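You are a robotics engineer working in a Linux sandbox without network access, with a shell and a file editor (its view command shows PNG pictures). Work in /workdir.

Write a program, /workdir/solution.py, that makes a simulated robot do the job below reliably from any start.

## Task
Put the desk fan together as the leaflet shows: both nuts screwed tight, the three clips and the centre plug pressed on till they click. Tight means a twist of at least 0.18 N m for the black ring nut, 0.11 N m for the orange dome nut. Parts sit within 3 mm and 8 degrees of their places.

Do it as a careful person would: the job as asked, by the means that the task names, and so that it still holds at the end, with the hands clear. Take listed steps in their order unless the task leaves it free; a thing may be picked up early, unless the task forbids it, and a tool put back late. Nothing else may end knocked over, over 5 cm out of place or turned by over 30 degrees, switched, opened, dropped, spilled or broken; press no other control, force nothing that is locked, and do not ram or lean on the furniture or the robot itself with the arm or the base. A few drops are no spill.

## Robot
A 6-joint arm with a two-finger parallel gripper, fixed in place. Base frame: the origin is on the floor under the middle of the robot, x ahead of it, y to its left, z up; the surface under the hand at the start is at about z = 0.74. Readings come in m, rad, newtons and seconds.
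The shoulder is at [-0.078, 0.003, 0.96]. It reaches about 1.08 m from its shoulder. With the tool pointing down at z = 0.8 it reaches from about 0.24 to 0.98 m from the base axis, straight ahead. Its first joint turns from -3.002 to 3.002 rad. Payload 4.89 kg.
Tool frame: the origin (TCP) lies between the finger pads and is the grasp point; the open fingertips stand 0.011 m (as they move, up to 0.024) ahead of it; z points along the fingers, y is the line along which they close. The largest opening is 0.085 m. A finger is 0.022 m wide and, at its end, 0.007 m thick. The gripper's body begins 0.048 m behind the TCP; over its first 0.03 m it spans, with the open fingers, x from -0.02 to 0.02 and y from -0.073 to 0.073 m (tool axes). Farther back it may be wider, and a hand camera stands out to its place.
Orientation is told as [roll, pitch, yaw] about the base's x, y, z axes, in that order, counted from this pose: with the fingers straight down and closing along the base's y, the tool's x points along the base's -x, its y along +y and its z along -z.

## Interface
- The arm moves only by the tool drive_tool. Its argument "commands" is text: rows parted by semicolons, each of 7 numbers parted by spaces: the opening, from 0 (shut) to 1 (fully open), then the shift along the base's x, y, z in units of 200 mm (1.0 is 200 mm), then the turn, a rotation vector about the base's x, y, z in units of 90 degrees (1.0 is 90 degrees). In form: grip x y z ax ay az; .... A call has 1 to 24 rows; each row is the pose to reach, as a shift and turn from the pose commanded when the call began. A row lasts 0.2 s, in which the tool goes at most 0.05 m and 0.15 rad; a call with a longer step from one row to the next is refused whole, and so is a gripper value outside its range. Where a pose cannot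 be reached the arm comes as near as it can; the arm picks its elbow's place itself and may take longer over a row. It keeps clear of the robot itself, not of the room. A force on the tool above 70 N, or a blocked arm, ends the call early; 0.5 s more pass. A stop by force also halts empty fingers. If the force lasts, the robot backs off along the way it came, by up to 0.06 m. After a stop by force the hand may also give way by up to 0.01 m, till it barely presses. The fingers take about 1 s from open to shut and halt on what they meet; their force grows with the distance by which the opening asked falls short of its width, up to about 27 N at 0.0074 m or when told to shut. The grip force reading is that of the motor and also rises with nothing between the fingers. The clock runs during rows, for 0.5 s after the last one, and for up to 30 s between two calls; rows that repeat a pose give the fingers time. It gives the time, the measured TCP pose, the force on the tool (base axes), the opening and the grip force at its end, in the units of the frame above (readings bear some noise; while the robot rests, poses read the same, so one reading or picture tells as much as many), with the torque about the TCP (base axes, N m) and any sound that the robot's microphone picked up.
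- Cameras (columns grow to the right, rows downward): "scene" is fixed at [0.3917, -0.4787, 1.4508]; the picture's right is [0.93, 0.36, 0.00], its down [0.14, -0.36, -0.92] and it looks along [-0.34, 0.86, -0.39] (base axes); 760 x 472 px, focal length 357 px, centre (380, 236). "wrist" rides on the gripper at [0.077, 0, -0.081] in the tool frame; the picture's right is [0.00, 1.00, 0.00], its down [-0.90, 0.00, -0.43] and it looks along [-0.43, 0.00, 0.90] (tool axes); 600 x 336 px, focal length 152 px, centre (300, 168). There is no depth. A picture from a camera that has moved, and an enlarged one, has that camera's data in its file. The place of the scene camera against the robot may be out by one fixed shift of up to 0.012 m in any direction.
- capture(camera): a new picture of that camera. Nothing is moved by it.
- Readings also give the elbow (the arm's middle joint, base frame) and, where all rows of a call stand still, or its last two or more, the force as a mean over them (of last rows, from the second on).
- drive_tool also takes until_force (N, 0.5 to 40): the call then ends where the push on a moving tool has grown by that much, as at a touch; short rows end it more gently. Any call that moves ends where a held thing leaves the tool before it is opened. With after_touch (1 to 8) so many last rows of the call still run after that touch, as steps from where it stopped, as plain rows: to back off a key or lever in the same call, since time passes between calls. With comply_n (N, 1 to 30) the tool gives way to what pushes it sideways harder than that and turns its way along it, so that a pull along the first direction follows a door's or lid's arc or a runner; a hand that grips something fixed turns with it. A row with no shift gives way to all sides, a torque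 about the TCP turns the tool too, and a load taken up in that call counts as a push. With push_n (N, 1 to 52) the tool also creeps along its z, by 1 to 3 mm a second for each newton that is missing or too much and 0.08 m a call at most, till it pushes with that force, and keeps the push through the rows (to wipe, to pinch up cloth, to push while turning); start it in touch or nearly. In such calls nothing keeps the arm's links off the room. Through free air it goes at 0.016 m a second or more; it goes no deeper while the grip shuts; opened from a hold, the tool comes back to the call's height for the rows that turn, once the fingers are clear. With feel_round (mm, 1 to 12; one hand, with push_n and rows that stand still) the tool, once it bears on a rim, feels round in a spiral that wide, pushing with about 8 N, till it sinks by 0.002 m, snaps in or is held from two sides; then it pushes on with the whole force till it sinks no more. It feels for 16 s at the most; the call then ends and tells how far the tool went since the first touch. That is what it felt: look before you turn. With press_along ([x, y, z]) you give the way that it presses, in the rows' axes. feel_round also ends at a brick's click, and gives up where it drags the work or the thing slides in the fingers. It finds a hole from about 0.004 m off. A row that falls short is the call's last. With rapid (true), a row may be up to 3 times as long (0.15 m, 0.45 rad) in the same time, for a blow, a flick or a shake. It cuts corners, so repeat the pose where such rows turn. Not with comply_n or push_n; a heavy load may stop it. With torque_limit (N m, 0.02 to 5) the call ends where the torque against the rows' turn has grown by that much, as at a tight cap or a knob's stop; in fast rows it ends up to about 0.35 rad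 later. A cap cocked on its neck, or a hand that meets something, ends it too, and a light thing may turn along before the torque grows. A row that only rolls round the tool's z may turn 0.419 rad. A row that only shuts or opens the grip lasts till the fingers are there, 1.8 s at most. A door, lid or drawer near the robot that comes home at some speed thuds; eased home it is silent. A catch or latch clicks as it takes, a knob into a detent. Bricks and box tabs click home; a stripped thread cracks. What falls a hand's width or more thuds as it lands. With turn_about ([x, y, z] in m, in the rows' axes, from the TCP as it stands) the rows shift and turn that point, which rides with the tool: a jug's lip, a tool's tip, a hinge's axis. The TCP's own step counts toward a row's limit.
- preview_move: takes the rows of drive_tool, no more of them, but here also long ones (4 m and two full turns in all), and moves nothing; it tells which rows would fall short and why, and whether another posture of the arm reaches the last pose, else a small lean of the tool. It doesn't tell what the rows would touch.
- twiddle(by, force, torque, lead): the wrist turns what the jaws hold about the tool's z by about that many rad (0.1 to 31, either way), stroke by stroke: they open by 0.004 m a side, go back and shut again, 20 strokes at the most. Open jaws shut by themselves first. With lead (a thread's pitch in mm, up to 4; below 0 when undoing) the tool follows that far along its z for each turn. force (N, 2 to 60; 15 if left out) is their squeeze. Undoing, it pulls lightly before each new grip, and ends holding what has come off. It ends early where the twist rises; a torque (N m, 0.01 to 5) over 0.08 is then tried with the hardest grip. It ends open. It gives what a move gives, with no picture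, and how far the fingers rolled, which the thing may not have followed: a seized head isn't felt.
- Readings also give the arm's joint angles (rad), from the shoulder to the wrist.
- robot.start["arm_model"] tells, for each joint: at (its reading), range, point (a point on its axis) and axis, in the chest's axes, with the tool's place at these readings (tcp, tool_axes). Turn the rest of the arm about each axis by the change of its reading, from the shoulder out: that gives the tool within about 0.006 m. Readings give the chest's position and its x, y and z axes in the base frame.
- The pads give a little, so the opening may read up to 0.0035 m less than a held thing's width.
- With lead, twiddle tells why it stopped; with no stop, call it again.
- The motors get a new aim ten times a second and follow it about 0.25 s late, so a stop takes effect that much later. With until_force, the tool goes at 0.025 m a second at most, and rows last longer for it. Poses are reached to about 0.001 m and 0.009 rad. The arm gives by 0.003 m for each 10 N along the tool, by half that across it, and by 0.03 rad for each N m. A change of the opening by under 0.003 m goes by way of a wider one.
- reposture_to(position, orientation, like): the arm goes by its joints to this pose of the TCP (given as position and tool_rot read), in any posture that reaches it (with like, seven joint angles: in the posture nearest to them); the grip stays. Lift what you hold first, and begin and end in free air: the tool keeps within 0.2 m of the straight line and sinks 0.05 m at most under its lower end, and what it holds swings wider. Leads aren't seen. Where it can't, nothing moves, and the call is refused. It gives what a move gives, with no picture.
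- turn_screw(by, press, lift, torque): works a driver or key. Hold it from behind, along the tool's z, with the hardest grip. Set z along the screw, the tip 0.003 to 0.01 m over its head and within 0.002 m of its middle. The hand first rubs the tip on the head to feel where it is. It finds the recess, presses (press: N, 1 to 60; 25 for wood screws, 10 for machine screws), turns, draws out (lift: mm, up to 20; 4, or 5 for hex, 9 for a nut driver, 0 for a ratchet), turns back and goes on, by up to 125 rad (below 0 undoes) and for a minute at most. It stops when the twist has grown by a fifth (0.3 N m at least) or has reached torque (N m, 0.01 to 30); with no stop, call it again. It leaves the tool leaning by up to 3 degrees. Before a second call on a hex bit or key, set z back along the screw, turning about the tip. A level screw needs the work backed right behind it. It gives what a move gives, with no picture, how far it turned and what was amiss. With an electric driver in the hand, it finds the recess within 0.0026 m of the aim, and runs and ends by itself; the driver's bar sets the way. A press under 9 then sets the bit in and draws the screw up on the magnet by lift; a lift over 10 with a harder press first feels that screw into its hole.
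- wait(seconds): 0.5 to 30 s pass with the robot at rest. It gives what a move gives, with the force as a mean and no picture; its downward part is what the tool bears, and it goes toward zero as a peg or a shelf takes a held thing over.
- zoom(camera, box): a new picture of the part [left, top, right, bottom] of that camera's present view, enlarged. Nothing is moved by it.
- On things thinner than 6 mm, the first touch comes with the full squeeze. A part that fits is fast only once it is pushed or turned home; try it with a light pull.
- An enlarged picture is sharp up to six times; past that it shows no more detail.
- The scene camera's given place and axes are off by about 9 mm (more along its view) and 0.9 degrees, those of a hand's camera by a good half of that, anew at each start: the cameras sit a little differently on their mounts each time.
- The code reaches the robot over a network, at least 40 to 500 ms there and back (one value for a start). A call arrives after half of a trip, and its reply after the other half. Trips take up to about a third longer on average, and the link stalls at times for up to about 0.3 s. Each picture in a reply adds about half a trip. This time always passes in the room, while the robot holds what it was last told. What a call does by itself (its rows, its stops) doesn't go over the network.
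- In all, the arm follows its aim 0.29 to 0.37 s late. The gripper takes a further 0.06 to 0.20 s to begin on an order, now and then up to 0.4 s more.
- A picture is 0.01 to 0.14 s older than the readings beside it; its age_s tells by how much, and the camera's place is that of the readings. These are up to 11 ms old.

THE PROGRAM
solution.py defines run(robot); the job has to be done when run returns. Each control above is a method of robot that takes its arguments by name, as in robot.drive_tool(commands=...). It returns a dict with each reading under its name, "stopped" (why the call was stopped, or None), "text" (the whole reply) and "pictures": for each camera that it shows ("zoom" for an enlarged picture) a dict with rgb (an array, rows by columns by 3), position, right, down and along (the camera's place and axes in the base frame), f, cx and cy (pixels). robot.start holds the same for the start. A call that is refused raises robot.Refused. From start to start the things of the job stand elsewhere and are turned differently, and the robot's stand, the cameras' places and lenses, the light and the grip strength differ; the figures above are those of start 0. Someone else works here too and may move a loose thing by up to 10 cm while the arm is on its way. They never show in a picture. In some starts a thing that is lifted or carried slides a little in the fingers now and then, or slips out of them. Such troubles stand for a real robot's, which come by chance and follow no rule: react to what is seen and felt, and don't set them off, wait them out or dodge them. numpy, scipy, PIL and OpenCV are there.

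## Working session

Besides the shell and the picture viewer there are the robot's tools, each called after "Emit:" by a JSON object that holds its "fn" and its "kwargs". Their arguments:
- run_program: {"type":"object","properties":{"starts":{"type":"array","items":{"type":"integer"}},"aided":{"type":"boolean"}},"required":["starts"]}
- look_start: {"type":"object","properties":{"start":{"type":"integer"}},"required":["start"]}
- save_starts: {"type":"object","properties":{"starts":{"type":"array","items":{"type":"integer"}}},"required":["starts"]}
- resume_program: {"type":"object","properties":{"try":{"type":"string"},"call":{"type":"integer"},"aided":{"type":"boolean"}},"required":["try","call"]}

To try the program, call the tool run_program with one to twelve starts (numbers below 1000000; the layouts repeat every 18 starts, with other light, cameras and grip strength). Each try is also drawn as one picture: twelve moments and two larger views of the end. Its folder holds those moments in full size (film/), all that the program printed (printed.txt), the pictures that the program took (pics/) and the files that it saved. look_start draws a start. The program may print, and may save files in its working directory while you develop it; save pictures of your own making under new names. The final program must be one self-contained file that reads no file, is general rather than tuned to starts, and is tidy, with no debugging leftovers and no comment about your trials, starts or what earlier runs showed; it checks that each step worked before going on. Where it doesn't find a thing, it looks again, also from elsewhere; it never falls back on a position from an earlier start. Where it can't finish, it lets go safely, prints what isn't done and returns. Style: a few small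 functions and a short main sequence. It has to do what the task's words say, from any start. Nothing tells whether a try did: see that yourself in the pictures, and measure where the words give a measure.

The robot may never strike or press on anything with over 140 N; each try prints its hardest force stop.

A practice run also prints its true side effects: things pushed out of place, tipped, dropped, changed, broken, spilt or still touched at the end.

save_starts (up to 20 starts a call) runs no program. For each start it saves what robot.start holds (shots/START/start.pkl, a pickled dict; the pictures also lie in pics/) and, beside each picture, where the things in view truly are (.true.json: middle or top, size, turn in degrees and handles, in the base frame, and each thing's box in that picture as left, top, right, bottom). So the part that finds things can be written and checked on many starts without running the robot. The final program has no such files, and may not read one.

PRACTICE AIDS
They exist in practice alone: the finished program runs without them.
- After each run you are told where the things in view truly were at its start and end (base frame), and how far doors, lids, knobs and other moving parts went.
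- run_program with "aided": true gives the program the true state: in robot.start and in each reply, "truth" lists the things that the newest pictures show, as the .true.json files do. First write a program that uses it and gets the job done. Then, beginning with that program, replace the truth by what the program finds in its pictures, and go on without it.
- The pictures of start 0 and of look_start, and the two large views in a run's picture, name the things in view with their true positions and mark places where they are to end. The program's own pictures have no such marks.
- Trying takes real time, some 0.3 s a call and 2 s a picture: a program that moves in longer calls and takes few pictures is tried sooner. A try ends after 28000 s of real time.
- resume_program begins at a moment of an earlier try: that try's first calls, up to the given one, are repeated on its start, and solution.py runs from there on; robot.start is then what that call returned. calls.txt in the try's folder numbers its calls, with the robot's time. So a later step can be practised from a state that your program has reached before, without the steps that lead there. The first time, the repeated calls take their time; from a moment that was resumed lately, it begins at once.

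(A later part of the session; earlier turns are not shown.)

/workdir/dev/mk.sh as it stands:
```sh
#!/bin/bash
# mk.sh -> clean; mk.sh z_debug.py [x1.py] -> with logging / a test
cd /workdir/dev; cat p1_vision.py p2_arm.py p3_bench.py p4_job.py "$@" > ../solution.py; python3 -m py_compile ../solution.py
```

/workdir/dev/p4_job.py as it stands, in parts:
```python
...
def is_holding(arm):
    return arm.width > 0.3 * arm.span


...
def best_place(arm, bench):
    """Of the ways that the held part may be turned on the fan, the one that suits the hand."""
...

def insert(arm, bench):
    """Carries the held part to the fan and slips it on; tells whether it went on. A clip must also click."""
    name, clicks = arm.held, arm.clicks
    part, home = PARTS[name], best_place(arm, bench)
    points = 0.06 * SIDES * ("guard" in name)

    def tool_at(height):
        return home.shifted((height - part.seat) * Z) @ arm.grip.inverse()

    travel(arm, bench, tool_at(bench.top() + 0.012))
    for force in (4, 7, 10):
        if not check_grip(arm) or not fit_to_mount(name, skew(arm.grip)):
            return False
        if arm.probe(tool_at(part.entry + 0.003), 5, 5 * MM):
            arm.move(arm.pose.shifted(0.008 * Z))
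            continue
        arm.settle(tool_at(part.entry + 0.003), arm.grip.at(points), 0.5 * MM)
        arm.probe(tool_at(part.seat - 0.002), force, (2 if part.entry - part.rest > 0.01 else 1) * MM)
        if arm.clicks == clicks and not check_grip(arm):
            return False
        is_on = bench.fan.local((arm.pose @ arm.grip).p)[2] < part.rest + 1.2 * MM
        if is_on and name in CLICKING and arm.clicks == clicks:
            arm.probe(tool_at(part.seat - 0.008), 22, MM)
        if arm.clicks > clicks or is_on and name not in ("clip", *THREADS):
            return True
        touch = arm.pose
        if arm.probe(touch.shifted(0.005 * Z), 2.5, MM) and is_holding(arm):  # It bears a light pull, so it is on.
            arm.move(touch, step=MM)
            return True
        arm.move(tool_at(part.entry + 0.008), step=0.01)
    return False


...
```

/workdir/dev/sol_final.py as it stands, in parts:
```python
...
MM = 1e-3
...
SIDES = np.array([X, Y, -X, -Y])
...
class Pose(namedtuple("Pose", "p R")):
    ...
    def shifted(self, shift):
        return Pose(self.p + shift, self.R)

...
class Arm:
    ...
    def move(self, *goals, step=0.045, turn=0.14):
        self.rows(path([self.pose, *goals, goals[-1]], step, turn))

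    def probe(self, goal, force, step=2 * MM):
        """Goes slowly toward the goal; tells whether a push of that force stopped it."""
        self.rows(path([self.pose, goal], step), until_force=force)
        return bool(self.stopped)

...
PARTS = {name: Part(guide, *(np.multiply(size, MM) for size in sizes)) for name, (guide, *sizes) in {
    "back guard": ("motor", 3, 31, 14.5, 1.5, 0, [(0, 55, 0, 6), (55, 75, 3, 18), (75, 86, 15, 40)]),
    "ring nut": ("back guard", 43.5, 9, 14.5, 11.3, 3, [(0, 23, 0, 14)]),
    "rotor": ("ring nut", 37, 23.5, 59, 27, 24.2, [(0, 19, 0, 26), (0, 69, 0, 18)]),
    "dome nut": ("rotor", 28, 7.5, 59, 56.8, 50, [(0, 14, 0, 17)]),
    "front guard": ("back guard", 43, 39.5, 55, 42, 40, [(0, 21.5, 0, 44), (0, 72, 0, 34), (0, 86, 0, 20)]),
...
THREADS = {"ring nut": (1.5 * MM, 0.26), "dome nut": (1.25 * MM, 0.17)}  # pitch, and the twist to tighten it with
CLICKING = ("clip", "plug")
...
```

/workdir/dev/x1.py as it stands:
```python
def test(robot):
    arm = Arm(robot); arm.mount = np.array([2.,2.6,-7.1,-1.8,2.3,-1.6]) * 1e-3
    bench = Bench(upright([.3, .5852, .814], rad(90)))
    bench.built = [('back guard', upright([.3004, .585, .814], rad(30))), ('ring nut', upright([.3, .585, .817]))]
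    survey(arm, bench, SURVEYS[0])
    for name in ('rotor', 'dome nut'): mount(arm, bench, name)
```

Emit:
{"fn": "run_program", "kwargs": {"starts": [224,198]}}

```text
start 224: the program ran to its end; ended at 1377 s after 989 calls; force stops 0; side effects: none; picture: runs/041_start224/film.png
truly, at the start (base frame, m): back guard middle [0.088, 0.662, 0.779], turned 20.0 degrees; blue rotor middle [-0.116, 0.494, 0.765], turned -178.0 degrees; front guard middle [0.476, 0.663, 0.774], turned 177.0 degrees; black ring nut middle [0.072, 0.486, 0.759], turned 83.0 degrees; orange dome nut middle [0.336, 0.425, 0.749], turned -135.0 degrees; teal stud clip middle [0.659, 0.434, 0.748], turned -168.0 degrees; teal stud clip middle [0.625, 0.533, 0.76], turned -57.0 degrees; teal stud clip middle [0.78, 0.584, 0.748], turned -139.0 degrees; teal centre plug middle [0.689, 0.524, 0.763], turned 135.0 degrees; red t-shirt middle [-0.164, 0.892, 0.774]; fan body middle [0.3, 0.635, 0.812], turned 0.0 degrees
truly, at the end (base frame, m): back guard middle [0.301, 0.556, 0.85], turned -1.0 degrees; blue rotor middle [-0.115, 0.494, 0.765], turned -178.0 degrees; front guard middle [0.294, 0.572, 0.883], turned -121.0 degrees; black ring nut middle [0.301, 0.564, 0.832], turned 71.0 degrees; orange dome nut middle [0.336, 0.425, 0.749], turned -135.0 degrees; teal stud clip middle [0.391, 0.367, 0.748], turned -58.0 degrees; teal stud clip middle [0.626, 0.533, 0.76], turned -57.0 degrees; teal stud clip middle [0.78, 0.584, 0.748], turned -139.0 degrees; teal centre plug middle [0.69, 0.524, 0.763], turned 136.0 degrees; fan body middle [0.302, 0.614, 0.818], turned 0.0 degrees; fan kit board middle [0.301, 0.62, 0.772], turned 0.0 degrees

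start 198: the program ran to its end; ended at 1508 s after 1078 calls; force stops 0; side effects: none; picture: runs/041_start198/film.png
truly, at the start (base frame, m): back guard middle [0.038, 0.662, 0.779], turned 20.0 degrees; blue rotor middle [-0.176, 0.542, 0.765], turned -165.0 degrees; front guard middle [0.475, 0.646, 0.774], turned 91.0 degrees; black ring nut middle [0.167, 0.483, 0.759], turned -120.0 degrees; orange dome nut middle [0.497, 0.417, 0.748], turned 96.0 degrees; teal stud clip middle [0.637, 0.654, 0.76], turned -120.0 degrees; teal stud clip middle [0.355, 0.644, 0.76], turned 105.0 degrees; teal stud clip middle [0.632, 0.492, 0.76], turned -63.0 degrees; teal centre plug middle [0.52, 0.493, 0.763], turned -108.0 degrees
truly, at the end (base frame, m): back guard middle [0.25, 0.559, 0.85], turned -2.0 degrees; blue rotor middle [-0.176, 0.543, 0.765], turned -165.0 degrees; front guard middle [0.258, 0.573, 0.883], turned 118.0 degrees; black ring nut middle [0.25, 0.566, 0.832], turned -116.0 degrees; orange dome nut middle [0.497, 0.417, 0.748], turned 96.0 degrees; teal stud clip middle [0.637, 0.654, 0.76], turned -120.0 degrees; teal stud clip middle [0.31, 0.394, 0.748], turned 176.0 degrees; teal stud clip middle [0.632, 0.492, 0.76], turned -63.0 degrees; teal centre plug middle [0.52, 0.494, 0.763], turned -108.0 degrees; fan body middle [0.251, 0.616, 0.817], turned -1.0 degrees; fan kit board middle [0.25, 0.621, 0.772], turned 0.0 degrees
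The clip shifted in the fingers.
```

```bash
cd /workdir; dev/mk.sh; for s in 224 198; do echo; echo == $s; cut -c1-420 runs/041_start$s/clip.txt | head -30; done
```

```text
== 224

new grip
0 t334 off[0. 0.] grip[-2.1 -0.2 28.5]: touch!(52.3,0.3) (52.0,-0.1) (51.0,0.8) (50.8,-0.2) (50.8,-0.5) (49.9,-0.5) (49.3,0.3) (48.8,0.2) (48.8,-0.1) (47.9,0.9) (47.7,0.3) (47.9,-0.3) (46.6,0.3) (46.8,0.3) (46.8,0.3) (45.6,0.6) (45.1,1.4) (45.3,2.5) (44.2,1.5) SNAP pull!(44.2,-0.1) off(63.4,0.0) POP
1 t386 off[ 0.1 -0.5] grip[-2.1 -0.2 28.5]: down!(51.8,0.2) push(44.4,17.2) SNAP pull!(44.5,-0.1) off(63.4,0.5) POP
2 t401 off[ 0.2 -0.2] grip[-2.1 -0.2 28.5]: down!(51.2,-0.8) push(44.4,19.3) SNAP pull!(44.6,0.5) off(62.8,0.3) POP
3 t415 off[0. 0.] grip[-2.  -0.2 28.5]: touch(49.2,-0.6) (48.4,-0.6) (48.4,-0.4) (47.4,-0.5) (47.5,-0.2) (47.4,-0.8) (46.6,-0.5) (46.7,-0.4) (46.7,0.9) (46.7,-1.1) (45.6,-0.3) (45.6,-0.2) (45.4,2.9) (45.3,2.5) (44.3,3.5) SNAP pull!(44.3,-0.4) off(63.3,-0.5) POP
4 t454 off[0.1 0. ] grip[-2.  -0.2 28.5]: down!(53.0,-1.5) SNAP pull!(52.9,-0.9) off(63.2,0.2) POP
5 t461 off[-0.3 -0.1] grip[-2.  -0.3 28.5]: down!(53.0,-0.3) push(44.7,18.8) SNAP pull!(44.8,-0.9) off(63.5,0.3) POP
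6 t478 off[-0.  0.] grip[-1.9 -0.2 28.5]: touch!(53.0,-2.2) SNAP pull!(52.9,-0.6) off(63.4,0.1) POP
7 t486 off[ 0.  -0.1] grip[-1.9 -0.3 28.5]: down!(53.4,-0.6) push(44.4,19.7) SNAP pull!(44.6,0.5) off(62.4,0.5) POP
8 t499 off[-0.1  0. ] grip[-1.8 -0.2 28.5]: down!(44.4,-2.1) SNAP pull!(44.4,-1.4) off(63.9,1.1) POP
9 t507 off[-0.  0.] grip[-1.8 -0.2 28.5]: touch!(52.7,-2.5) SNAP pull!(52.7,-1.2) off(63.9,-0.2) POP
10 t514 off[ 0.4 -1.1] grip[-1.8 -0.2 28.5]: down!(54.6,0.9) push!(53.0,1.4) SNAP pull!(52.9,0.8) off(61.7,-6.9)
11 t524 off[-0.1 -0.2] grip[-1.8 -0.2 28.4]: down!(53.8,-2.1) push(44.4,15.7) pull!(44.5,-1.0) off(63.0,-6.6)
12 t538 off[0. 0.] grip[-1.7 -0.2 28.4]: touch!(52.9,-5.2) (53.1,-5.7) (52.6,-4.6) (52.6,-3.4) (52.6,-3.8) (52.5,-3.9) (52.5,-3.6) (52.4,-4.1) (51.6,-2.4) (51.2,-1.0) (51.1,-1.0) (50.9,-1.7) (50.9,-1.0) (50.5,0.4) (50.5,1.3) (50.4,0.8) (47.8,-5.3) (47.9,-5.0) (47.5,-5.3) (47.2,-3.8) (47.0,-4.4) (46.5,-2.6) (46.4,-3.6) pull!(50.8,0.5) POP off(61.6,0.8)
13 t595 off[ 0.8 -0.4] grip[-1.7 -0.4 28.4]: down!(52.2,0.9) push(44.1,19.4) SNAP pull!(44.3,-0.5) off(63.8,0.7) POP
14 t610 off[0.8 0.3] grip[-1.6 -0.5 28.4]: down!(44.4,-0.7) SNAP pull!(44.4,0.3) off(60.9,-6.8)
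15 t622 off[ 0. -0.] grip[-1.6 -0.4 28.4]: touch!(51.2,-4.2) (51.2,-2.9) (51.2,-3.5) (50.5,-1.8) (50.4,-2.4) (50.0,-0.9) (48.6,-3.9) (49.0,-5.0) (47.9,-3.2) (47.9,-4.2) (47.7,-5.2) (47.4,-4.2) (47.2,-4.4) (46.2,-2.9) (46.2,-3.6) (45.9,-3.9) (45.4,-4.2) (45.3,-4.1) (45.3,-3.1) (45.0,-1.6) (45.0,-0.7) (44.9,-0.1) (44.9,-0.3) pull!(44.8,-0.6) off(63.4,0.5) POP
16 t681 off[-0.7  0.1] grip[-1.6 -0.4 28.4]: down!(51.4,-0.4) push(44.6,17.2) SNAP pull!(44.7,-1.0) off(63.5,-0.6) POP
17 t698 off[-0.5 -0.3] grip[-1.5 -0.4 28.4]: down!(44.6,-2.9) SNAP pull!(44.6,-2.1) off(63.9,-0.1) POP
18 t711 off[-0. -0.] grip[-1.5 -0.3 28.4]: touch(49.2,-0.3) (48.2,-0.4) (48.2,0.6) (47.2,0.8) (47.2,0.1) (46.4,0.2) (46.3,-0.8) (46.3,0.3) (46.3,0.0) (45.6,1.4) (45.6,2.1) (45.6,1.5) (45.4,2.9) (44.6,3.7) SNAP pull!(44.6,-0.7) off(61.4,-6.5)
19 t748 off[-0.  0.] grip[-1.5 -0.3 28.4]: down!(49.0,-5.9) push(44.5,14.2) pull!(44.6,0.4) off(62.6,-0.1) POP
20 t764 off[-0.2  0.2] grip[-1.4 -0.3 28.4]: down!(44.5,-2.5) SNAP pull!(44.5,-2.6) off(61.8,-5.3)
21 t774 off[0. 0.] grip[-1.4 -0.4 28.4]: touch!(52.2,-1.3) (52.1,-1.7) (52.0,-1.5) (50.5,-0.4) (50.5,-1.5) (50.4,-1.4) (50.3,-0.7) (50.0,0.4) (47.0,-4.3) (46.9,-5.5) (46.9,-4.5) (46.5,-4.2) (46.5,-3.8) (46.2,-4.8) (46.0,-3.6) (44.9,-3.3) (44.9,-3.0) (44.8,-3.0) (44.7,-1.3) (44.5,-0.4) (44.5,-0.2) (44.6,1.6) (44.5,3.6) pull!(44.6,-1.1) off(62.9,-6.3)
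22 t834 off[-0.3  0.3] grip[-1.4 -0.4 28.4]: down!(51.5,-4.6) push(44.4,14.4) pull!(44.7,-5.1) off(62.5,-5.8)
23 t850 off[ 0.4 -0.4] grip[-1.3 -0.4 28.4]: down!(53.7,-5.3) push(44.4,14.6) pull!(48.1,-5.3) off(62.3,-0.2) POP
24 t864 off[ 0. -0.] grip[-1.2 -0.5 28.4]: touch(49.4,0.3) (48.4,0.4) (48.4,0.7) (48.5,0.1) (47.8,-0.3) (47.8,0.4) (46.6,0.1) (46.6,-0.4) (45.7,0.8) (45.4,2.3) (45.4,2.4) (44.5,2.7) SNAP pull!(44.5,0.6) off(60.9,-6.4)
25 t900 off[-0.5 -0.1] grip[-1.2 -0.4 28.4]: down(44.9,0.3) push(44.4,21.9) pull!(44.7,0.2) off(63.0,-0.5) POP
26 t916 off[ 0.1 -0.4] grip[-1.1 -0.4 28.4]: down!(45.8,1.6) push(44.2,19.1) SNAP pull!(44.4,0.7) off(63.6,0.0) POP
27 t929 off[-0.  0.] grip[-1.1 -0.3 28.4]: touch(49.5,0.0) (48.9,-0.1) (48.8,0.0) (48.8,-0.6) (48.8,0.0) (47.7,-0.2) (47.7,-0.5) (46.7,0.5) (46.6,0.7) (45.9,0.3) (45.9,0.1) (45.9,0.5) (45.6,2.3) (45.6,2.4) (44.4,1.2) SNAP pull!(44.4,0.2) off(60.7,-5.5)

== 198

new grip
0 t416 off[0. 0.] grip[-2.6 -0.3 28. ]: touch(49.4,-0.5) (48.3,0.5) (48.3,-0.2) (47.8,0.0) (47.8,0.3) (46.7,-0.8) (46.7,-0.1) (46.7,-0.1) (45.6,0.7) (45.6,0.9) (45.6,0.6) (45.0,0.7) (44.8,2.6) (44.7,2.7) (44.7,2.1) (44.0,3.5) SNAP pull!(44.1,0.0) off(63.1,0.7) POP
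1 t461 off[ 0.1 -0.5] grip[-2.6 -0.3 28.1]: down!(44.0,-1.8) SNAP pull!(44.0,-0.4) off(63.4,-0.2) POP
2 t472 off[ 0.2 -0.2] grip[-2.6 -0.3 28. ]: down!(50.8,0.3) push(43.7,18.1) SNAP pull!(43.9,0.1) off(62.2,0.7) POP
3 t485 off[0. 0.] grip[-2.5 -0.2 28.1]: touch(48.2,-0.1) (48.3,-0.1) (48.3,-1.1) (47.4,0.2) (46.4,0.1) (46.1,0.5) (45.3,0.1) (45.2,0.6) (45.2,0.8) (45.0,2.3) (44.7,2.0) SNAP pull!(44.1,-1.5) off(63.6,-0.1) POP
4 t518 off[0.1 0. ] grip[-2.5 -0.3 28.1]: down!(44.1,0.4) SNAP pull!(44.1,-0.8) off(63.0,0.4) POP
5 t526 off[-0.3 -0.1] grip[-2.5 -0.2 28.1]: down!(44.1,-2.4) SNAP pull!(44.1,-1.6) off(64.4,0.0) POP
6 t539 off[-0.  0.] grip[-2.5 -0.2 28.1]: touch!(52.2,-2.5) SNAP pull!(52.2,-0.2) off(63.7,0.1) POP
7 t546 off[ 0.  -0.1] grip[-2.5 -0.3 28.1]: down!(54.8,3.1) push(43.6,15.7) SNAP pull!(43.8,0.2) off(63.4,0.0) POP
8 t560 off[-0.1  0. ] grip[-2.5 -0.2 28.1]: down!(51.8,0.9) push(44.1,19.7) SNAP pull!(44.2,-0.1) off(62.9,0.1) POP
9 t575 off[-0.  0.] grip[-2.4 -0.2 28.1]: touch!(49.4,0.2) (49.7,-0.1) (48.9,-0.6) (49.1,0.3) (49.1,-0.4) (47.9,0.0) (47.1,0.2) (47.1,-0.4) (46.2,-0.6) (46.3,-0.3) (45.4,-0.2) (45.4,-0.2) (45.0,1.1) (44.9,1.3) (44.9,1.9) (44.6,2.6) (43.8,0.2) (43.8,3.3) (43.8,2.7) (43.8,4.5) (43.8,5.7) (43.8,8.9) (43.8,7.4) pull!(43.8,-0.2) off(63.0,0.2) POP
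10 t631 off[ 0.4 -1.1] grip[-2.4 -0.3 28.1]: down!(51.7,0.2) push(43.4,17.2) SNAP pull!(43.9,0.7) off(62.8,-0.1) POP
11 t647 off[-0.1 -0.2] grip[-2.4 -0.3 28.1]: down!(45.2,-0.4) push(43.9,19.9) SNAP pull!(44.0,0.4) off(62.1,0.1) POP
12 t660 off[0. 0.] grip[-2.4 -0.3 28.1]: touch(49.7,-0.7) (49.7,0.2) (48.7,0.5) (48.7,0.3) (47.5,-0.6) (47.6,0.6) (47.0,-0.2) (47.0,0.5) (47.0,0.9) (47.0,0.0) (45.9,-0.2) (45.9,0.5) (45.0,0.8) (44.8,2.7) (44.8,3.0) (44.8,2.8) (44.1,1.3) SNAP pull!(44.1,-0.7) off(59.6,-6.5)
13 t701 off[ 0.8 -0.4] grip[-2.4 -0.2 28.1]: down!(52.3,-0.5) push(43.9,15.6) pull!(44.2,-0.4) off(60.7,-0.1) POP
14 t718 off[0.8 0.3] grip[-2.3 -0.3 28.1]: down!(51.6,-0.4) push(43.8,15.4) SNAP pull!(43.9,-0.3) off(63.7,-0.3) POP
15 t731 off[ 0. -0.] grip[-2.3 -0.3 28.1]: touch!(50.4,0.1) (50.5,0.2) (49.4,-0.2) (49.4,-0.8) (48.5,-0.2) (48.5,0.8) (48.5,-0.8) (47.6,-0.1) (47.6,0.6) (47.6,-0.6) (46.8,0.1) (46.5,-0.3) (46.5,0.1) (45.6,-0.4) (45.6,-0.2) (45.1,1.7) (44.9,1.8) (44.0,0.4) SNAP pull!(44.0,-0.8) off(63.7,-0.3) POP
16 t776 off[-0.7  0.1] grip[-2.3 -0.3 28.1]: down!(43.9,0.7) SNAP pull!(43.9,0.3) off(63.0,-0.3) POP
17 t789 off[-0.5 -0.3] grip[-2.3 -0.3 28.1]: down!(50.9,-0.3) push(43.5,16.9) SNAP pull!(44.0,0.7) off(62.4,0.4) POP
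18 t802 off[-0. -0.] grip[-2.2 -0.4 28.1]: touch(49.3,-0.3) (48.5,1.0) (48.7,0.7) (47.7,0.4) (47.7,-0.4) (47.7,-0.6) (46.6,0.3) (46.6,-0.5) (45.7,-0.2) (45.7,0.6) (45.7,0.6) (45.2,0.9) (45.2,1.4) (44.6,3.2) (44.1,0.3) SNAP pull!(44.1,-0.5) off(62.7,-0.3) POP
19 t840 off[-0.  0.] grip[-2.2 -0.3 28.1]: down!(44.2,-0.9) SNAP pull!(44.2,0.4) off(63.4,0.0) POP
20 t849 off[-0.2  0.2] grip[-2.2 -0.3 28.1]: down!(48.6,-0.6) push(43.5,19.2) SNAP pull!(43.8,0.0) off(62.8,0.2) POP
21 t864 off[0. 0.] grip[-2.2 -0.3 28.1]: touch(50.0,0.3) (48.8,0.2) (48.8,-0.2) (47.8,-0.7) (47.8,-0.5) (47.8,-0.7) (46.8,0.6) (46.8,0.6) (45.8,-0.2) (45.8,-0.4) (45.8,-0.1) (44.9,0.2) (45.0,1.2) (45.0,0.7) (44.8,2.5) (43.7,2.5) SNAP pull!(43.8,0.2) off(61.2,-7.2)
22 t903 off[-0.3  0.3] grip[-2.2 -0.2 28.1]: down!(53.0,-3.4) push(44.0,11.7) pull!(44.1,0.5) off(60.6,-6.7)
23 t916 off[ 0.4 -0.4] grip[-6.1 -0.4 32.2]: down!(55.9,-3.6) push!(51.3,1.8) pull!(51.1,0.3) off(60.8,-6.2)
24 t927 off[ 0. -0.] grip[-6.1 -0.3 32.2]: touch!(55.7,-4.3) (55.7,-3.5) (55.4,-2.6) (54.6,-4.4) (54.4,-2.8) (54.4,-3.5) (54.1,-3.7) (53.8,-3.7) (53.5,-3.0) (52.4,-1.9) (52.5,-3.7) (52.4,-3.1) (51.5,-2.2) (51.1,-1.7) (51.1,-1.5) (51.1,0.1) (51.1,3.6) (51.1,2.3) (51.1,2.7) (51.0,4.5) (51.0,7.1) (51.0,6.6) (51.0,7.5) pull!(51.0,-0.5) off(62.2,-6.3)
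25 t985 off[-0.5 -0.1] grip[-6.1 -0.4 32.2]: down!(51.6,-4.7) push!(51.2,-2.9) pull(62.4,-6.3) off(62.5,-6.7)
26 t998 off[ 0.1 -0.4] grip[-6.1 -0.4 32.2]: down!(57.9,-6.9) push!(51.4,-4.3) pull(62.4,-6.3) off(63.1,-5.1)
27 t1012 off[-0.  0.] grip[-6.1 -0.4 32.2]: touch!(52.2,-5.2) (51.9,-4.1) (51.9,-4.1) (51.7,-4.6) (51.4,-3.4) (51.2,-1.5) (51.2,0.3) (51.2,0.7) (51.2,0.2) (51.2,2.7) (51.2,2.5) (51.2,4.0) (51.1,7.2) (51.1,7.7) (51.1,8.1) (51.1,7.3) (51.1,10.5) (51.1,9.7) (50.9,12.5) pull(56.2,-6.6) off(62.8,-5.6)
```

```bash
cd /workdir; python3 - <<'EOF'
import re
for s in (224,198):
    txt=open(f'runs/041_start{s}/clip.txt').read()
    ev=re.findall(r'SNAP|POP',txt)
    print(s,'snaps',ev.count('SNAP'),'pops',ev.count('POP'),'pop-pop (unheard snap)',sum(a==b=='POP' for a,b in zip(ev,ev[1:])),'snap-snap (unheard pop)',sum(a==b=='SNAP' for a,b in zip(ev,ev[1:])))
    pushes=re.findall(r'push(!?)\(([\d.]+),([-\d.]+)\)( SNAP)? pull(!?)',txt)
    print('  pushes',len(pushes),'still loaded >10 N',sum(float(p[2])>10 for p in pushes),'of those, 12 mm pull stopped',sum(float(p[2])>10 and p[4]=='!' for p in pushes))
EOF
cp dev/p4_job.py dev/p4_job_039.py; cp dev/sol_final.py dev/sol_039.py
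python3 - <<'EOF'
p='/workdir/dev/p4_job.py'; s=open(p).read()
def sub(a,b):
    global s
    assert s.count(a)==1,a
    s=s.replace(a,b)
sub('''def insert(arm, bench):
    """Carries the held part to the fan and slips it on; tells whether it went on. A clip must also click."""
    name, clicks = arm.held, arm.clicks
    part, home = PARTS[name], best_place(arm, bench)
    points = 0.06 * SIDES * ("guard" in name)
''','''def bears_pull(arm):
    """Whether the held part stays on at a light pull. After a hard push, the pull must first undo the arm's give."""
    touch = arm.pose
    is_fast = arm.probe(touch.shifted((0.012 if arm.held in CLICKING else 0.005) * Z), 2.5, MM) and is_holding(arm)
    if is_fast:
        arm.move(touch, step=MM)
    return is_fast


def insert(arm, bench):
    """Carries the held part to the fan and slips it on; tells whether it went on. A clip or nut must also hold."""
    name, clicks = arm.held, arm.clicks
    part, home = PARTS[name], best_place(arm, bench)
    points, beyond = 0.06 * SIDES * ("guard" in name), 0.005 if name == "clip" else 0.002
''')
sub('arm.probe(tool_at(part.seat - 0.002), force,','arm.probe(tool_at(part.seat - beyond), force,')
sub('''        if arm.clicks > clicks or is_on and name not in ("clip", *THREADS):
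            return True
        touch = arm.pose
        if arm.probe(touch.shifted(0.005 * Z), 2.5, MM) and is_holding(arm):  # It bears a light pull, so it is on.
            arm.move(touch, step=MM)
            return True
''','''        if arm.clicks > clicks or is_on and name not in ("clip", *THREADS) or bears_pull(arm):
            return True
''')
open(p,'w').write(s)
EOF
dev/mk.sh; diff dev/sol_039.py solution.py; awk 'length>120' solution.py | wc -l; cp solution.py dev/sol_final.py
```

```text
224 snaps 27 pops 27 pop-pop (unheard snap) 1 snap-snap (unheard pop) 0
  pushes 21 still loaded >10 N 20 of those, 12 mm pull stopped 20
198 snaps 20 pops 20 pop-pop (unheard snap) 1 snap-snap (unheard pop) 0
  pushes 24 still loaded >10 N 10 of those, 12 mm pull stopped 10
1356a1357,1365
> def bears_pull(arm):
>     """Whether the held part stays on at a light pull. After a hard push, the pull must first undo the arm's give."""
>     touch = arm.pose
>     is_fast = arm.probe(touch.shifted((0.012 if arm.held in CLICKING else 0.005) * Z), 2.5, MM) and is_holding(arm)
>     if is_fast:
>         arm.move(touch, step=MM)
>     return is_fast
> 
> 
1358c1367
<     """Carries the held part to the fan and slips it on; tells whether it went on. A clip must also click."""
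---
>     """Carries the held part to the fan and slips it on; tells whether it went on. A clip or nut must also hold."""
1361c1370
<     points = 0.06 * SIDES * ("guard" in name)
---
>     points, beyond = 0.06 * SIDES * ("guard" in name), 0.005 if name == "clip" else 0.002
1374c1383
<         arm.probe(tool_at(part.seat - 0.002), force, (2 if part.entry - part.rest > 0.01 else 1) * MM)
---
>         arm.probe(tool_at(part.seat - beyond), force, (2 if part.entry - part.rest > 0.01 else 1) * MM)
1380,1384c1389
<         if arm.clicks > clicks or is_on and name not in ("clip", *THREADS):
<             return True
<         touch = arm.pose
<         if arm.probe(touch.shifted(0.005 * Z), 2.5, MM) and is_holding(arm):  # It bears a light pull, so it is on.
<             arm.move(touch, step=MM)
---
>         if arm.clicks > clicks or is_on and name not in ("clip", *THREADS) or bears_pull(arm):
0
```

Emit:
{"fn": "run_program", "kwargs": {"starts": [228,229,230,231,232,233,234,235,236,237,238,239]}}

```text
start 228: the program ran to its end; ended at 913 s after 445 calls; force stops 0; side effects: none; picture: runs/042_start228/film.png
truly, at the start (base frame, m): back guard middle [0.238, 0.612, 0.779], turned 20.0 degrees; blue rotor middle [0.096, 0.494, 0.765], turned 0.0 degrees; front guard middle [0.706, 0.628, 0.774], turned 5.0 degrees; black ring nut middle [0.385, 0.43, 0.759], turned -80.0 degrees; orange dome nut middle [0.481, 0.713, 0.76], turned -157.0 degrees; teal centre plug middle [0.533, 0.376, 0.751], turned -150.0 degrees
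truly, at the end (base frame, m): back guard middle [0.449, 0.525, 0.841], turned -1.0 degrees; blue rotor middle [0.448, 0.538, 0.851], turned 22.0 degrees; front guard middle [0.449, 0.526, 0.876], turned -1.0 degrees; black ring nut middle [0.448, 0.534, 0.824], turned -58.0 degrees; teal stud clip middle [0.448, 0.438, 0.866], turned 40.0 degrees; teal stud clip middle [0.533, 0.582, 0.866], turned -167.0 degrees; teal stud clip middle [0.366, 0.583, 0.866], turned 19.0 degrees; teal centre plug middle [0.449, 0.535, 0.899], turned -161.0 degrees; fan body middle [0.449, 0.584, 0.812], turned 0.0 degrees; fan kit board middle [0.45, 0.57, 0.772], turned 0.0 degrees; fan leaflet middle [0.45, 0.847, 0.873], turned 0.0 degrees
The rotor slipped out of the fingers.
The dome nut shifted in the fingers.
The fan is put together.

start 229: the program ran to its end; ended at 794 s after 431 calls; force stops 0; side effects: none; picture: runs/042_start229/film.png
truly, at the start (base frame, m): back guard middle [0.138, 0.612, 0.779], turned 20.0 degrees; blue rotor middle [0.183, 0.374, 0.757], turned 98.0 degrees; front guard middle [0.563, 0.612, 0.774], turned -15.0 degrees; black ring nut middle [-0.026, 0.394, 0.754], turned 92.0 degrees; orange dome nut middle [0.292, 0.39, 0.748], turned -29.0 degrees; teal stud clip middle [0.783, 0.443, 0.76], turned -33.0 degrees; teal stud clip middle [0.409, 0.423, 0.76], turned 159.0 degrees; teal stud clip middle [0.524, 0.366, 0.748], turned -115.0 degrees; teal centre plug middle [0.724, 0.573, 0.763], turned -26.0 degrees; fan body middle [0.35, 0.585, 0.812], turned 0.0 degrees; fan kit board middle [0.35, 0.57, 0.772], turned 0.0 degrees
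truly, at the end (base frame, m): back guard middle [0.35, 0.524, 0.841], turned -1.0 degrees; blue rotor middle [0.346, 0.534, 0.851], turned 92.0 degrees; front guard middle [0.349, 0.524, 0.876], turned -1.0 degrees; black ring nut middle [0.35, 0.533, 0.824], turned 26.0 degrees; teal stud clip middle [0.268, 0.583, 0.866], turned -87.0 degrees; teal stud clip middle [0.435, 0.58, 0.866], turned -22.0 degrees; teal stud clip middle [0.348, 0.437, 0.866], turned -56.0 degrees; teal centre plug middle [0.35, 0.533, 0.899], turned -33.0 degrees; fan body middle [0.35, 0.583, 0.812], turned -1.0 degrees; fan kit board middle [0.35, 0.57, 0.772], turned 0.0 degrees; fan leaflet middle [0.35, 0.847, 0.873], turned 0.0 degrees
The rotor slipped out of the fingers.
The fan is put together.

start 230: the program ran to its end; ended at 831 s after 400 calls; force stops 0; side effects: none; picture: runs/042_start230/film.png
truly, at the start (base frame, m): back guard middle [0.657, 0.013, 0.779], turned 7.0 degrees; blue rotor middle [0.535, 0.243, 0.765], turned 45.0 degrees; front guard middle [0.662, -0.413, 0.774], turned -105.0 degrees; black ring nut middle [0.486, -0.318, 0.759], turned 146.0 degrees; orange dome nut middle [0.433, -0.46, 0.748], turned 149.0 degrees; teal stud clip middle [0.546, -0.613, 0.76], turned -152.0 degrees; teal stud clip middle [0.619, -0.667, 0.748], turned -56.0 degrees; teal centre plug middle [0.499, -0.59, 0.763], turned 16.0 degrees; fan body middle [0.635, -0.2, 0.812], turned -90.0 degrees; fan kit board middle [0.62, -0.2, 0.772], turned -90.0 degrees
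truly, at the end (base frame, m): back guard middle [0.591, -0.207, 0.841], turned 30.0 degrees; blue rotor middle [0.587, -0.195, 0.851], turned 2.0 degrees; front guard middle [0.577, -0.199, 0.876], turned -90.0 degrees; black ring nut middle [0.586, -0.199, 0.824], turned 104.0 degrees; orange dome nut middle [0.586, -0.199, 0.873], turned 102.0 degrees; teal stud clip middle [0.635, -0.283, 0.866], turned -23.0 degrees; teal stud clip middle [0.49, -0.2, 0.866], turned 5.0 degrees; teal stud clip middle [0.634, -0.116, 0.866], turned -130.0 degrees; teal centre plug middle [0.586, -0.199, 0.899], turned 36.0 degrees; fan body middle [0.636, -0.199, 0.812], turned -89.0 degrees; fan kit board middle [0.62, -0.2, 0.772], turned -90.0 degrees; fan leaflet middle [0.897, -0.206, 0.873], turned -90.0 degrees
The rotor slipped out of the fingers.
The fan is put together.

start 231: the program ran to its end; ended at 889 s after 406 calls; force stops 0; side effects: none; picture: runs/042_start231/film.png
truly, at the start (base frame, m): back guard middle [0.83, -0.318, 0.779], turned -115.0 degrees; blue rotor middle [0.92, -0.075, 0.763], turned 32.0 degrees; front guard middle [0.555, -0.584, 0.774], turned -141.0 degrees; black ring nut middle [0.501, -0.372, 0.759], turned -118.0 degrees; orange dome nut middle [0.263, -0.559, 0.748], turned -153.0 degrees; teal centre plug middle [0.341, -0.78, 0.751], turned 48.0 degrees
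truly, at the end (base frame, m): back guard middle [0.621, -0.407, 0.841], turned -135.0 degrees; blue rotor middle [0.631, -0.413, 0.851], turned -62.0 degrees; front guard middle [0.622, -0.407, 0.876], turned -135.0 degrees; black ring nut middle [0.628, -0.414, 0.824], turned -104.0 degrees; teal stud clip middle [0.602, -0.506, 0.866], turned -117.0 degrees; teal stud clip middle [0.559, -0.345, 0.866], turned 118.0 degrees; teal stud clip middle [0.721, -0.389, 0.866], turned 141.0 degrees; teal centre plug middle [0.628, -0.413, 0.899], turned 133.0 degrees; fan body middle [0.663, -0.449, 0.812], turned -136.0 degrees; fan kit board middle [0.651, -0.439, 0.772], turned -135.0 degrees; fan leaflet middle [0.846, -0.634, 0.873], turned -135.0 degrees
The fan is put together.

start 232: the program ran to its end; ended at 723 s after 390 calls; force stops 0; side effects: none; picture: runs/042_start232/film.png
truly, at the start (base frame, m): back guard middle [0.138, 0.662, 0.779], turned 20.0 degrees; blue rotor middle [-0.082, 0.592, 0.765], turned 21.0 degrees; front guard middle [0.563, 0.662, 0.774], turned -15.0 degrees; black ring nut middle [0.214, 0.496, 0.759], turned 66.0 degrees; orange dome nut middle [0.765, 0.508, 0.76], turned -148.0 degrees; teal stud clip middle [0.598, 0.452, 0.748], turned -108.0 degrees; teal stud clip middle [0.418, 0.425, 0.748], turned 148.0 degrees; teal stud clip middle [0.747, 0.556, 0.76], turned -50.0 degrees; teal centre plug middle [0.66, 0.427, 0.751], turned 106.0 degrees; fan body middle [0.35, 0.635, 0.812], turned 0.0 degrees; fan kit board middle [0.35, 0.62, 0.772], turned 0.0 degrees
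truly, at the end (base frame, m): back guard middle [0.348, 0.576, 0.841], turned -2.0 degrees; blue rotor middle [0.351, 0.589, 0.851], turned -19.0 degrees; front guard middle [0.349, 0.577, 0.876], turned -2.0 degrees; black ring nut middle [0.349, 0.585, 0.824], turned 47.0 degrees; teal stud clip middle [0.267, 0.636, 0.866], turned 128.0 degrees; teal stud clip middle [0.434, 0.631, 0.866], turned -41.0 degrees; teal stud clip middle [0.345, 0.489, 0.866], turned -47.0 degrees; teal centre plug middle [0.349, 0.585, 0.899], turned 64.0 degrees; fan body middle [0.35, 0.635, 0.812], turned -1.0 degrees; fan kit board middle [0.35, 0.62, 0.772], turned 0.0 degrees; fan leaflet middle [0.35, 0.897, 0.873], turned 0.0 degrees
The fan is put together.

start 233: the program ran to its end; ended at 849 s after 469 calls; force stops 0; side effects: none; picture: runs/042_start233/film.png
truly, at the start (base frame, m): back guard middle [0.138, 0.612, 0.779], turned 20.0 degrees; blue rotor middle [-0.062, 0.416, 0.765], turned -91.0 degrees; front guard middle [0.534, 0.603, 0.774], turned 94.0 degrees; black ring nut middle [-0.024, 0.532, 0.759], turned 13.0 degrees; orange dome nut middle [0.702, 0.641, 0.76], turned -46.0 degrees; teal stud clip middle [0.361, 0.434, 0.76], turned -122.0 degrees; teal stud clip middle [0.783, 0.505, 0.76], turned -175.0 degrees; teal stud clip middle [0.518, 0.382, 0.748], turned 22.0 degrees; teal centre plug middle [0.614, 0.395, 0.751], turned -56.0 degrees; fan body middle [0.35, 0.585, 0.812], turned 0.0 degrees
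truly, at the end (base frame, m): back guard middle [0.349, 0.526, 0.841], turned -1.0 degrees; blue rotor middle [0.351, 0.53, 0.851], turned -133.0 degrees; front guard middle [0.357, 0.539, 0.876], turned 119.0 degrees; black ring nut middle [0.349, 0.534, 0.824], turned -24.0 degrees; teal stud clip middle [0.347, 0.438, 0.866], turned -60.0 degrees; teal stud clip middle [0.267, 0.584, 0.866], turned 121.0 degrees; teal stud clip middle [0.434, 0.581, 0.866], turned -70.0 degrees; teal centre plug middle [0.349, 0.535, 0.899], turned -101.0 degrees; fan body middle [0.35, 0.584, 0.812], turned -1.0 degrees; fan kit board middle [0.35, 0.57, 0.772], turned 0.0 degrees; fan leaflet middle [0.35, 0.847, 0.873], turned 0.0 degrees
The fan is put together.

start 234: the program ran to its end; ended at 847 s after 443 calls; force stops 0; side effects: none; picture: runs/042_start234/film.png
truly, at the start (base frame, m): back guard middle [0.038, 0.662, 0.779], turned 20.0 degrees; blue rotor middle [-0.176, 0.542, 0.765], turned -165.0 degrees; front guard middle [0.475, 0.646, 0.774], turned 91.0 degrees; black ring nut middle [0.167, 0.483, 0.759], turned -120.0 degrees; orange dome nut middle [0.497, 0.417, 0.748], turned 96.0 degrees; teal stud clip middle [0.637, 0.654, 0.76], turned -120.0 degrees; teal stud clip middle [0.355, 0.644, 0.76], turned 105.0 degrees; teal centre plug middle [0.52, 0.493, 0.763], turned -108.0 degrees
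truly, at the end (base frame, m): back guard middle [0.25, 0.574, 0.841], turned 1.0 degrees; blue rotor middle [0.248, 0.58, 0.851], turned 155.0 degrees; front guard middle [0.258, 0.588, 0.876], turned 121.0 degrees; black ring nut middle [0.251, 0.583, 0.824], turned -115.0 degrees; teal stud clip middle [0.166, 0.631, 0.866], turned 172.0 degrees; teal stud clip middle [0.333, 0.632, 0.866], turned -92.0 degrees; teal stud clip middle [0.251, 0.487, 0.866], turned -2.0 degrees; teal centre plug middle [0.25, 0.583, 0.899], turned -89.0 degrees; fan body middle [0.25, 0.633, 0.812], turned 1.0 degrees; fan kit board middle [0.25, 0.62, 0.772], turned 0.0 degrees; fan leaflet middle [0.25, 0.897, 0.873], turned 0.0 degrees
The clip shifted in the fingers.
The fan is put together.

start 235: the program ran to its end; ended at 765 s after 388 calls; force stops 0; side effects: none; picture: runs/042_start235/film.png
truly, at the start (base frame, m): back guard middle [0.47, 0.638, 0.779], turned -40.0 degrees; blue rotor middle [0.23, 0.53, 0.76], turned -156.0 degrees; front guard middle [0.76, 0.317, 0.774], turned -60.0 degrees; black ring nut middle [0.322, 0.427, 0.747], turned 171.0 degrees; orange dome nut middle [0.687, 0.112, 0.76], turned 165.0 degrees; teal stud clip middle [0.721, 0.151, 0.76], turned 75.0 degrees; teal stud clip middle [0.862, 0.176, 0.76], turned -122.0 degrees; teal stud clip middle [0.548, 0.302, 0.76], turned 143.0 degrees; teal centre plug middle [0.566, 0.18, 0.751], turned 143.0 degrees; fan body middle [0.59, 0.449, 0.812], turned -45.0 degrees; fan kit board middle [0.58, 0.438, 0.772], turned -45.0 degrees
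truly, at the end (base frame, m): back guard middle [0.547, 0.408, 0.841], turned -46.0 degrees; blue rotor middle [0.552, 0.41, 0.851], turned -179.0 degrees; front guard middle [0.547, 0.408, 0.876], turned -46.0 degrees; black ring nut middle [0.553, 0.413, 0.824], turned 159.0 degrees; teal stud clip middle [0.646, 0.388, 0.866], turned -123.0 degrees; teal stud clip middle [0.53, 0.507, 0.866], turned 154.0 degrees; teal stud clip middle [0.484, 0.347, 0.866], turned -176.0 degrees; teal centre plug middle [0.553, 0.414, 0.899], turned 157.0 degrees; fan body middle [0.589, 0.449, 0.812], turned -45.0 degrees; fan kit board middle [0.58, 0.438, 0.772], turned -45.0 degrees; fan leaflet middle [0.775, 0.634, 0.873], turned -45.0 degrees
The fan is put together.

start 236: the program ran to its end; ended at 762 s after 387 calls; force stops 0; side effects: none; picture: runs/042_start236/film.png
truly, at the start (base frame, m): back guard middle [0.188, 0.612, 0.779], turned 20.0 degrees; blue rotor middle [0.119, 0.378, 0.757], turned 159.0 degrees; front guard middle [0.567, 0.622, 0.774], turned -90.0 degrees; black ring nut middle [0.254, 0.368, 0.747], turned -22.0 degrees; orange dome nut middle [0.832, 0.482, 0.76], turned -91.0 degrees; teal stud clip middle [0.422, 0.427, 0.76], turned 61.0 degrees; teal stud clip middle [0.618, 0.369, 0.748], turned 46.0 degrees; teal stud clip middle [0.791, 0.422, 0.76], turned 147.0 degrees; teal centre plug middle [0.808, 0.59, 0.763], turned 78.0 degrees; fan body middle [0.4, 0.585, 0.812], turned 0.0 degrees
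truly, at the end (base frame, m): back guard middle [0.399, 0.525, 0.841], turned -2.0 degrees; blue rotor middle [0.396, 0.531, 0.851], turned 145.0 degrees; front guard middle [0.392, 0.538, 0.876], turned -122.0 degrees; black ring nut middle [0.399, 0.533, 0.824], turned -74.0 degrees; teal stud clip middle [0.484, 0.579, 0.866], turned -128.0 degrees; teal stud clip middle [0.317, 0.585, 0.866], turned -3.0 degrees; teal stud clip middle [0.396, 0.437, 0.866], turned -141.0 degrees; teal centre plug middle [0.399, 0.534, 0.9], turned 94.0 degrees; fan body middle [0.4, 0.583, 0.812], turned -1.0 degrees; fan kit board middle [0.4, 0.57, 0.772], turned 0.0 degrees; fan leaflet middle [0.4, 0.847, 0.873], turned 0.0 degrees
The fan is put together.

start 237: the program ran to its end; ended at 719 s after 382 calls; force stops 0; side effects: none; picture: runs/042_start237/film.png
truly, at the start (base frame, m): back guard middle [0.53, 0.476, 0.779], turned -25.0 degrees; blue rotor middle [0.28, 0.415, 0.759], turned -50.0 degrees; front guard middle [0.863, 0.157, 0.774], turned 140.0 degrees; black ring nut middle [0.518, 0.163, 0.747], turned 51.0 degrees; orange dome nut middle [0.822, -0.055, 0.76], turned 123.0 degrees; teal centre plug middle [0.694, -0.016, 0.751], turned 108.0 degrees; fan body middle [0.661, 0.308, 0.812], turned -45.0 degrees
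truly, at the end (base frame, m): back guard middle [0.619, 0.264, 0.841], turned -46.0 degrees; blue rotor middle [0.629, 0.271, 0.851], turned -74.0 degrees; front guard middle [0.623, 0.278, 0.876], turned -166.0 degrees; black ring nut middle [0.625, 0.271, 0.824], turned 37.0 degrees; teal stud clip middle [0.556, 0.203, 0.866], turned -53.0 degrees; teal stud clip middle [0.718, 0.244, 0.866], turned -115.0 degrees; teal stud clip middle [0.601, 0.364, 0.866], turned 80.0 degrees; teal centre plug middle [0.625, 0.27, 0.899], turned 87.0 degrees; fan body middle [0.66, 0.306, 0.812], turned -45.0 degrees; fan kit board middle [0.651, 0.297, 0.772], turned -45.0 degrees; fan leaflet middle [0.846, 0.493, 0.873], turned -45.0 degrees
The fan is put together.

start 238: the program ran to its end; ended at 958 s after 402 calls; force stops 0; side effects: none; picture: runs/042_start238/film.png
truly, at the start (base frame, m): back guard middle [0.188, 0.662, 0.779], turned 20.0 degrees; blue rotor middle [-0.001, 0.45, 0.763], turned -89.0 degrees; front guard middle [0.613, 0.662, 0.774], turned -15.0 degrees; black ring nut middle [0.305, 0.415, 0.747], turned 22.0 degrees; orange dome nut middle [0.564, 0.423, 0.748], turned 71.0 degrees; teal stud clip middle [0.485, 0.43, 0.748], turned -43.0 degrees; teal stud clip middle [0.68, 0.435, 0.748], turned -33.0 degrees; teal stud clip middle [0.72, 0.407, 0.747], turned -159.0 degrees; teal centre plug middle [0.622, 0.437, 0.751], turned 170.0 degrees
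truly, at the end (base frame, m): back guard middle [0.401, 0.576, 0.841], turned 2.0 degrees; blue rotor middle [0.403, 0.582, 0.851], turned -133.0 degrees; front guard middle [0.401, 0.577, 0.876], turned 1.0 degrees; black ring nut middle [0.401, 0.585, 0.824], turned -24.0 degrees; teal stud clip middle [0.483, 0.635, 0.866], turned 130.0 degrees; teal stud clip middle [0.316, 0.631, 0.866], turned -85.0 degrees; teal stud clip middle [0.404, 0.488, 0.866], turned -8.0 degrees; teal centre plug middle [0.401, 0.585, 0.899], turned 165.0 degrees; fan body middle [0.4, 0.635, 0.812], turned 2.0 degrees; fan kit board middle [0.4, 0.62, 0.772], turned 0.0 degrees; fan leaflet middle [0.366, 0.899, 0.873], turned -1.0 degrees
The fan is put together.

start 239: the program ran to its end; ended at 1065 s after 453 calls; force stops 0; side effects: none; picture: runs/042_start239/film.png
truly, at the start (base frame, m): back guard middle [0.544, 0.53, 0.779], turned -62.0 degrees; blue rotor middle [0.296, 0.449, 0.757], turned 143.0 degrees; front guard middle [0.814, 0.252, 0.774], turned 57.0 degrees; black ring nut middle [0.398, 0.66, 0.759], turned -60.0 degrees; orange dome nut middle [0.83, -0.011, 0.76], turned 178.0 degrees; teal stud clip middle [0.528, 0.33, 0.76], turned -86.0 degrees; teal stud clip middle [0.748, -0.021, 0.748], turned -119.0 degrees; teal stud clip middle [0.938, -0.006, 0.748], turned -12.0 degrees; teal centre plug middle [0.638, 0.123, 0.751], turned 107.0 degrees
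truly, at the end (base frame, m): back guard middle [0.619, 0.335, 0.841], turned -45.0 degrees; blue rotor middle [0.621, 0.341, 0.851], turned 118.0 degrees; front guard middle [0.634, 0.339, 0.876], turned 75.0 degrees; black ring nut middle [0.625, 0.342, 0.824], turned -68.0 degrees; teal stud clip middle [0.557, 0.273, 0.866], turned -66.0 degrees; teal stud clip middle [0.718, 0.316, 0.866], turned 56.0 degrees; teal stud clip middle [0.6, 0.435, 0.866], turned -80.0 degrees; teal centre plug middle [0.626, 0.341, 0.899], turned 87.0 degrees; fan body middle [0.66, 0.377, 0.812], turned -45.0 degrees; fan kit board middle [0.651, 0.368, 0.772], turned -45.0 degrees; fan leaflet middle [0.843, 0.57, 0.873], turned -44.0 degrees
The ring nut slipped out of the fingers.
The dome nut slipped out of the fingers.
The fan is put together.
```

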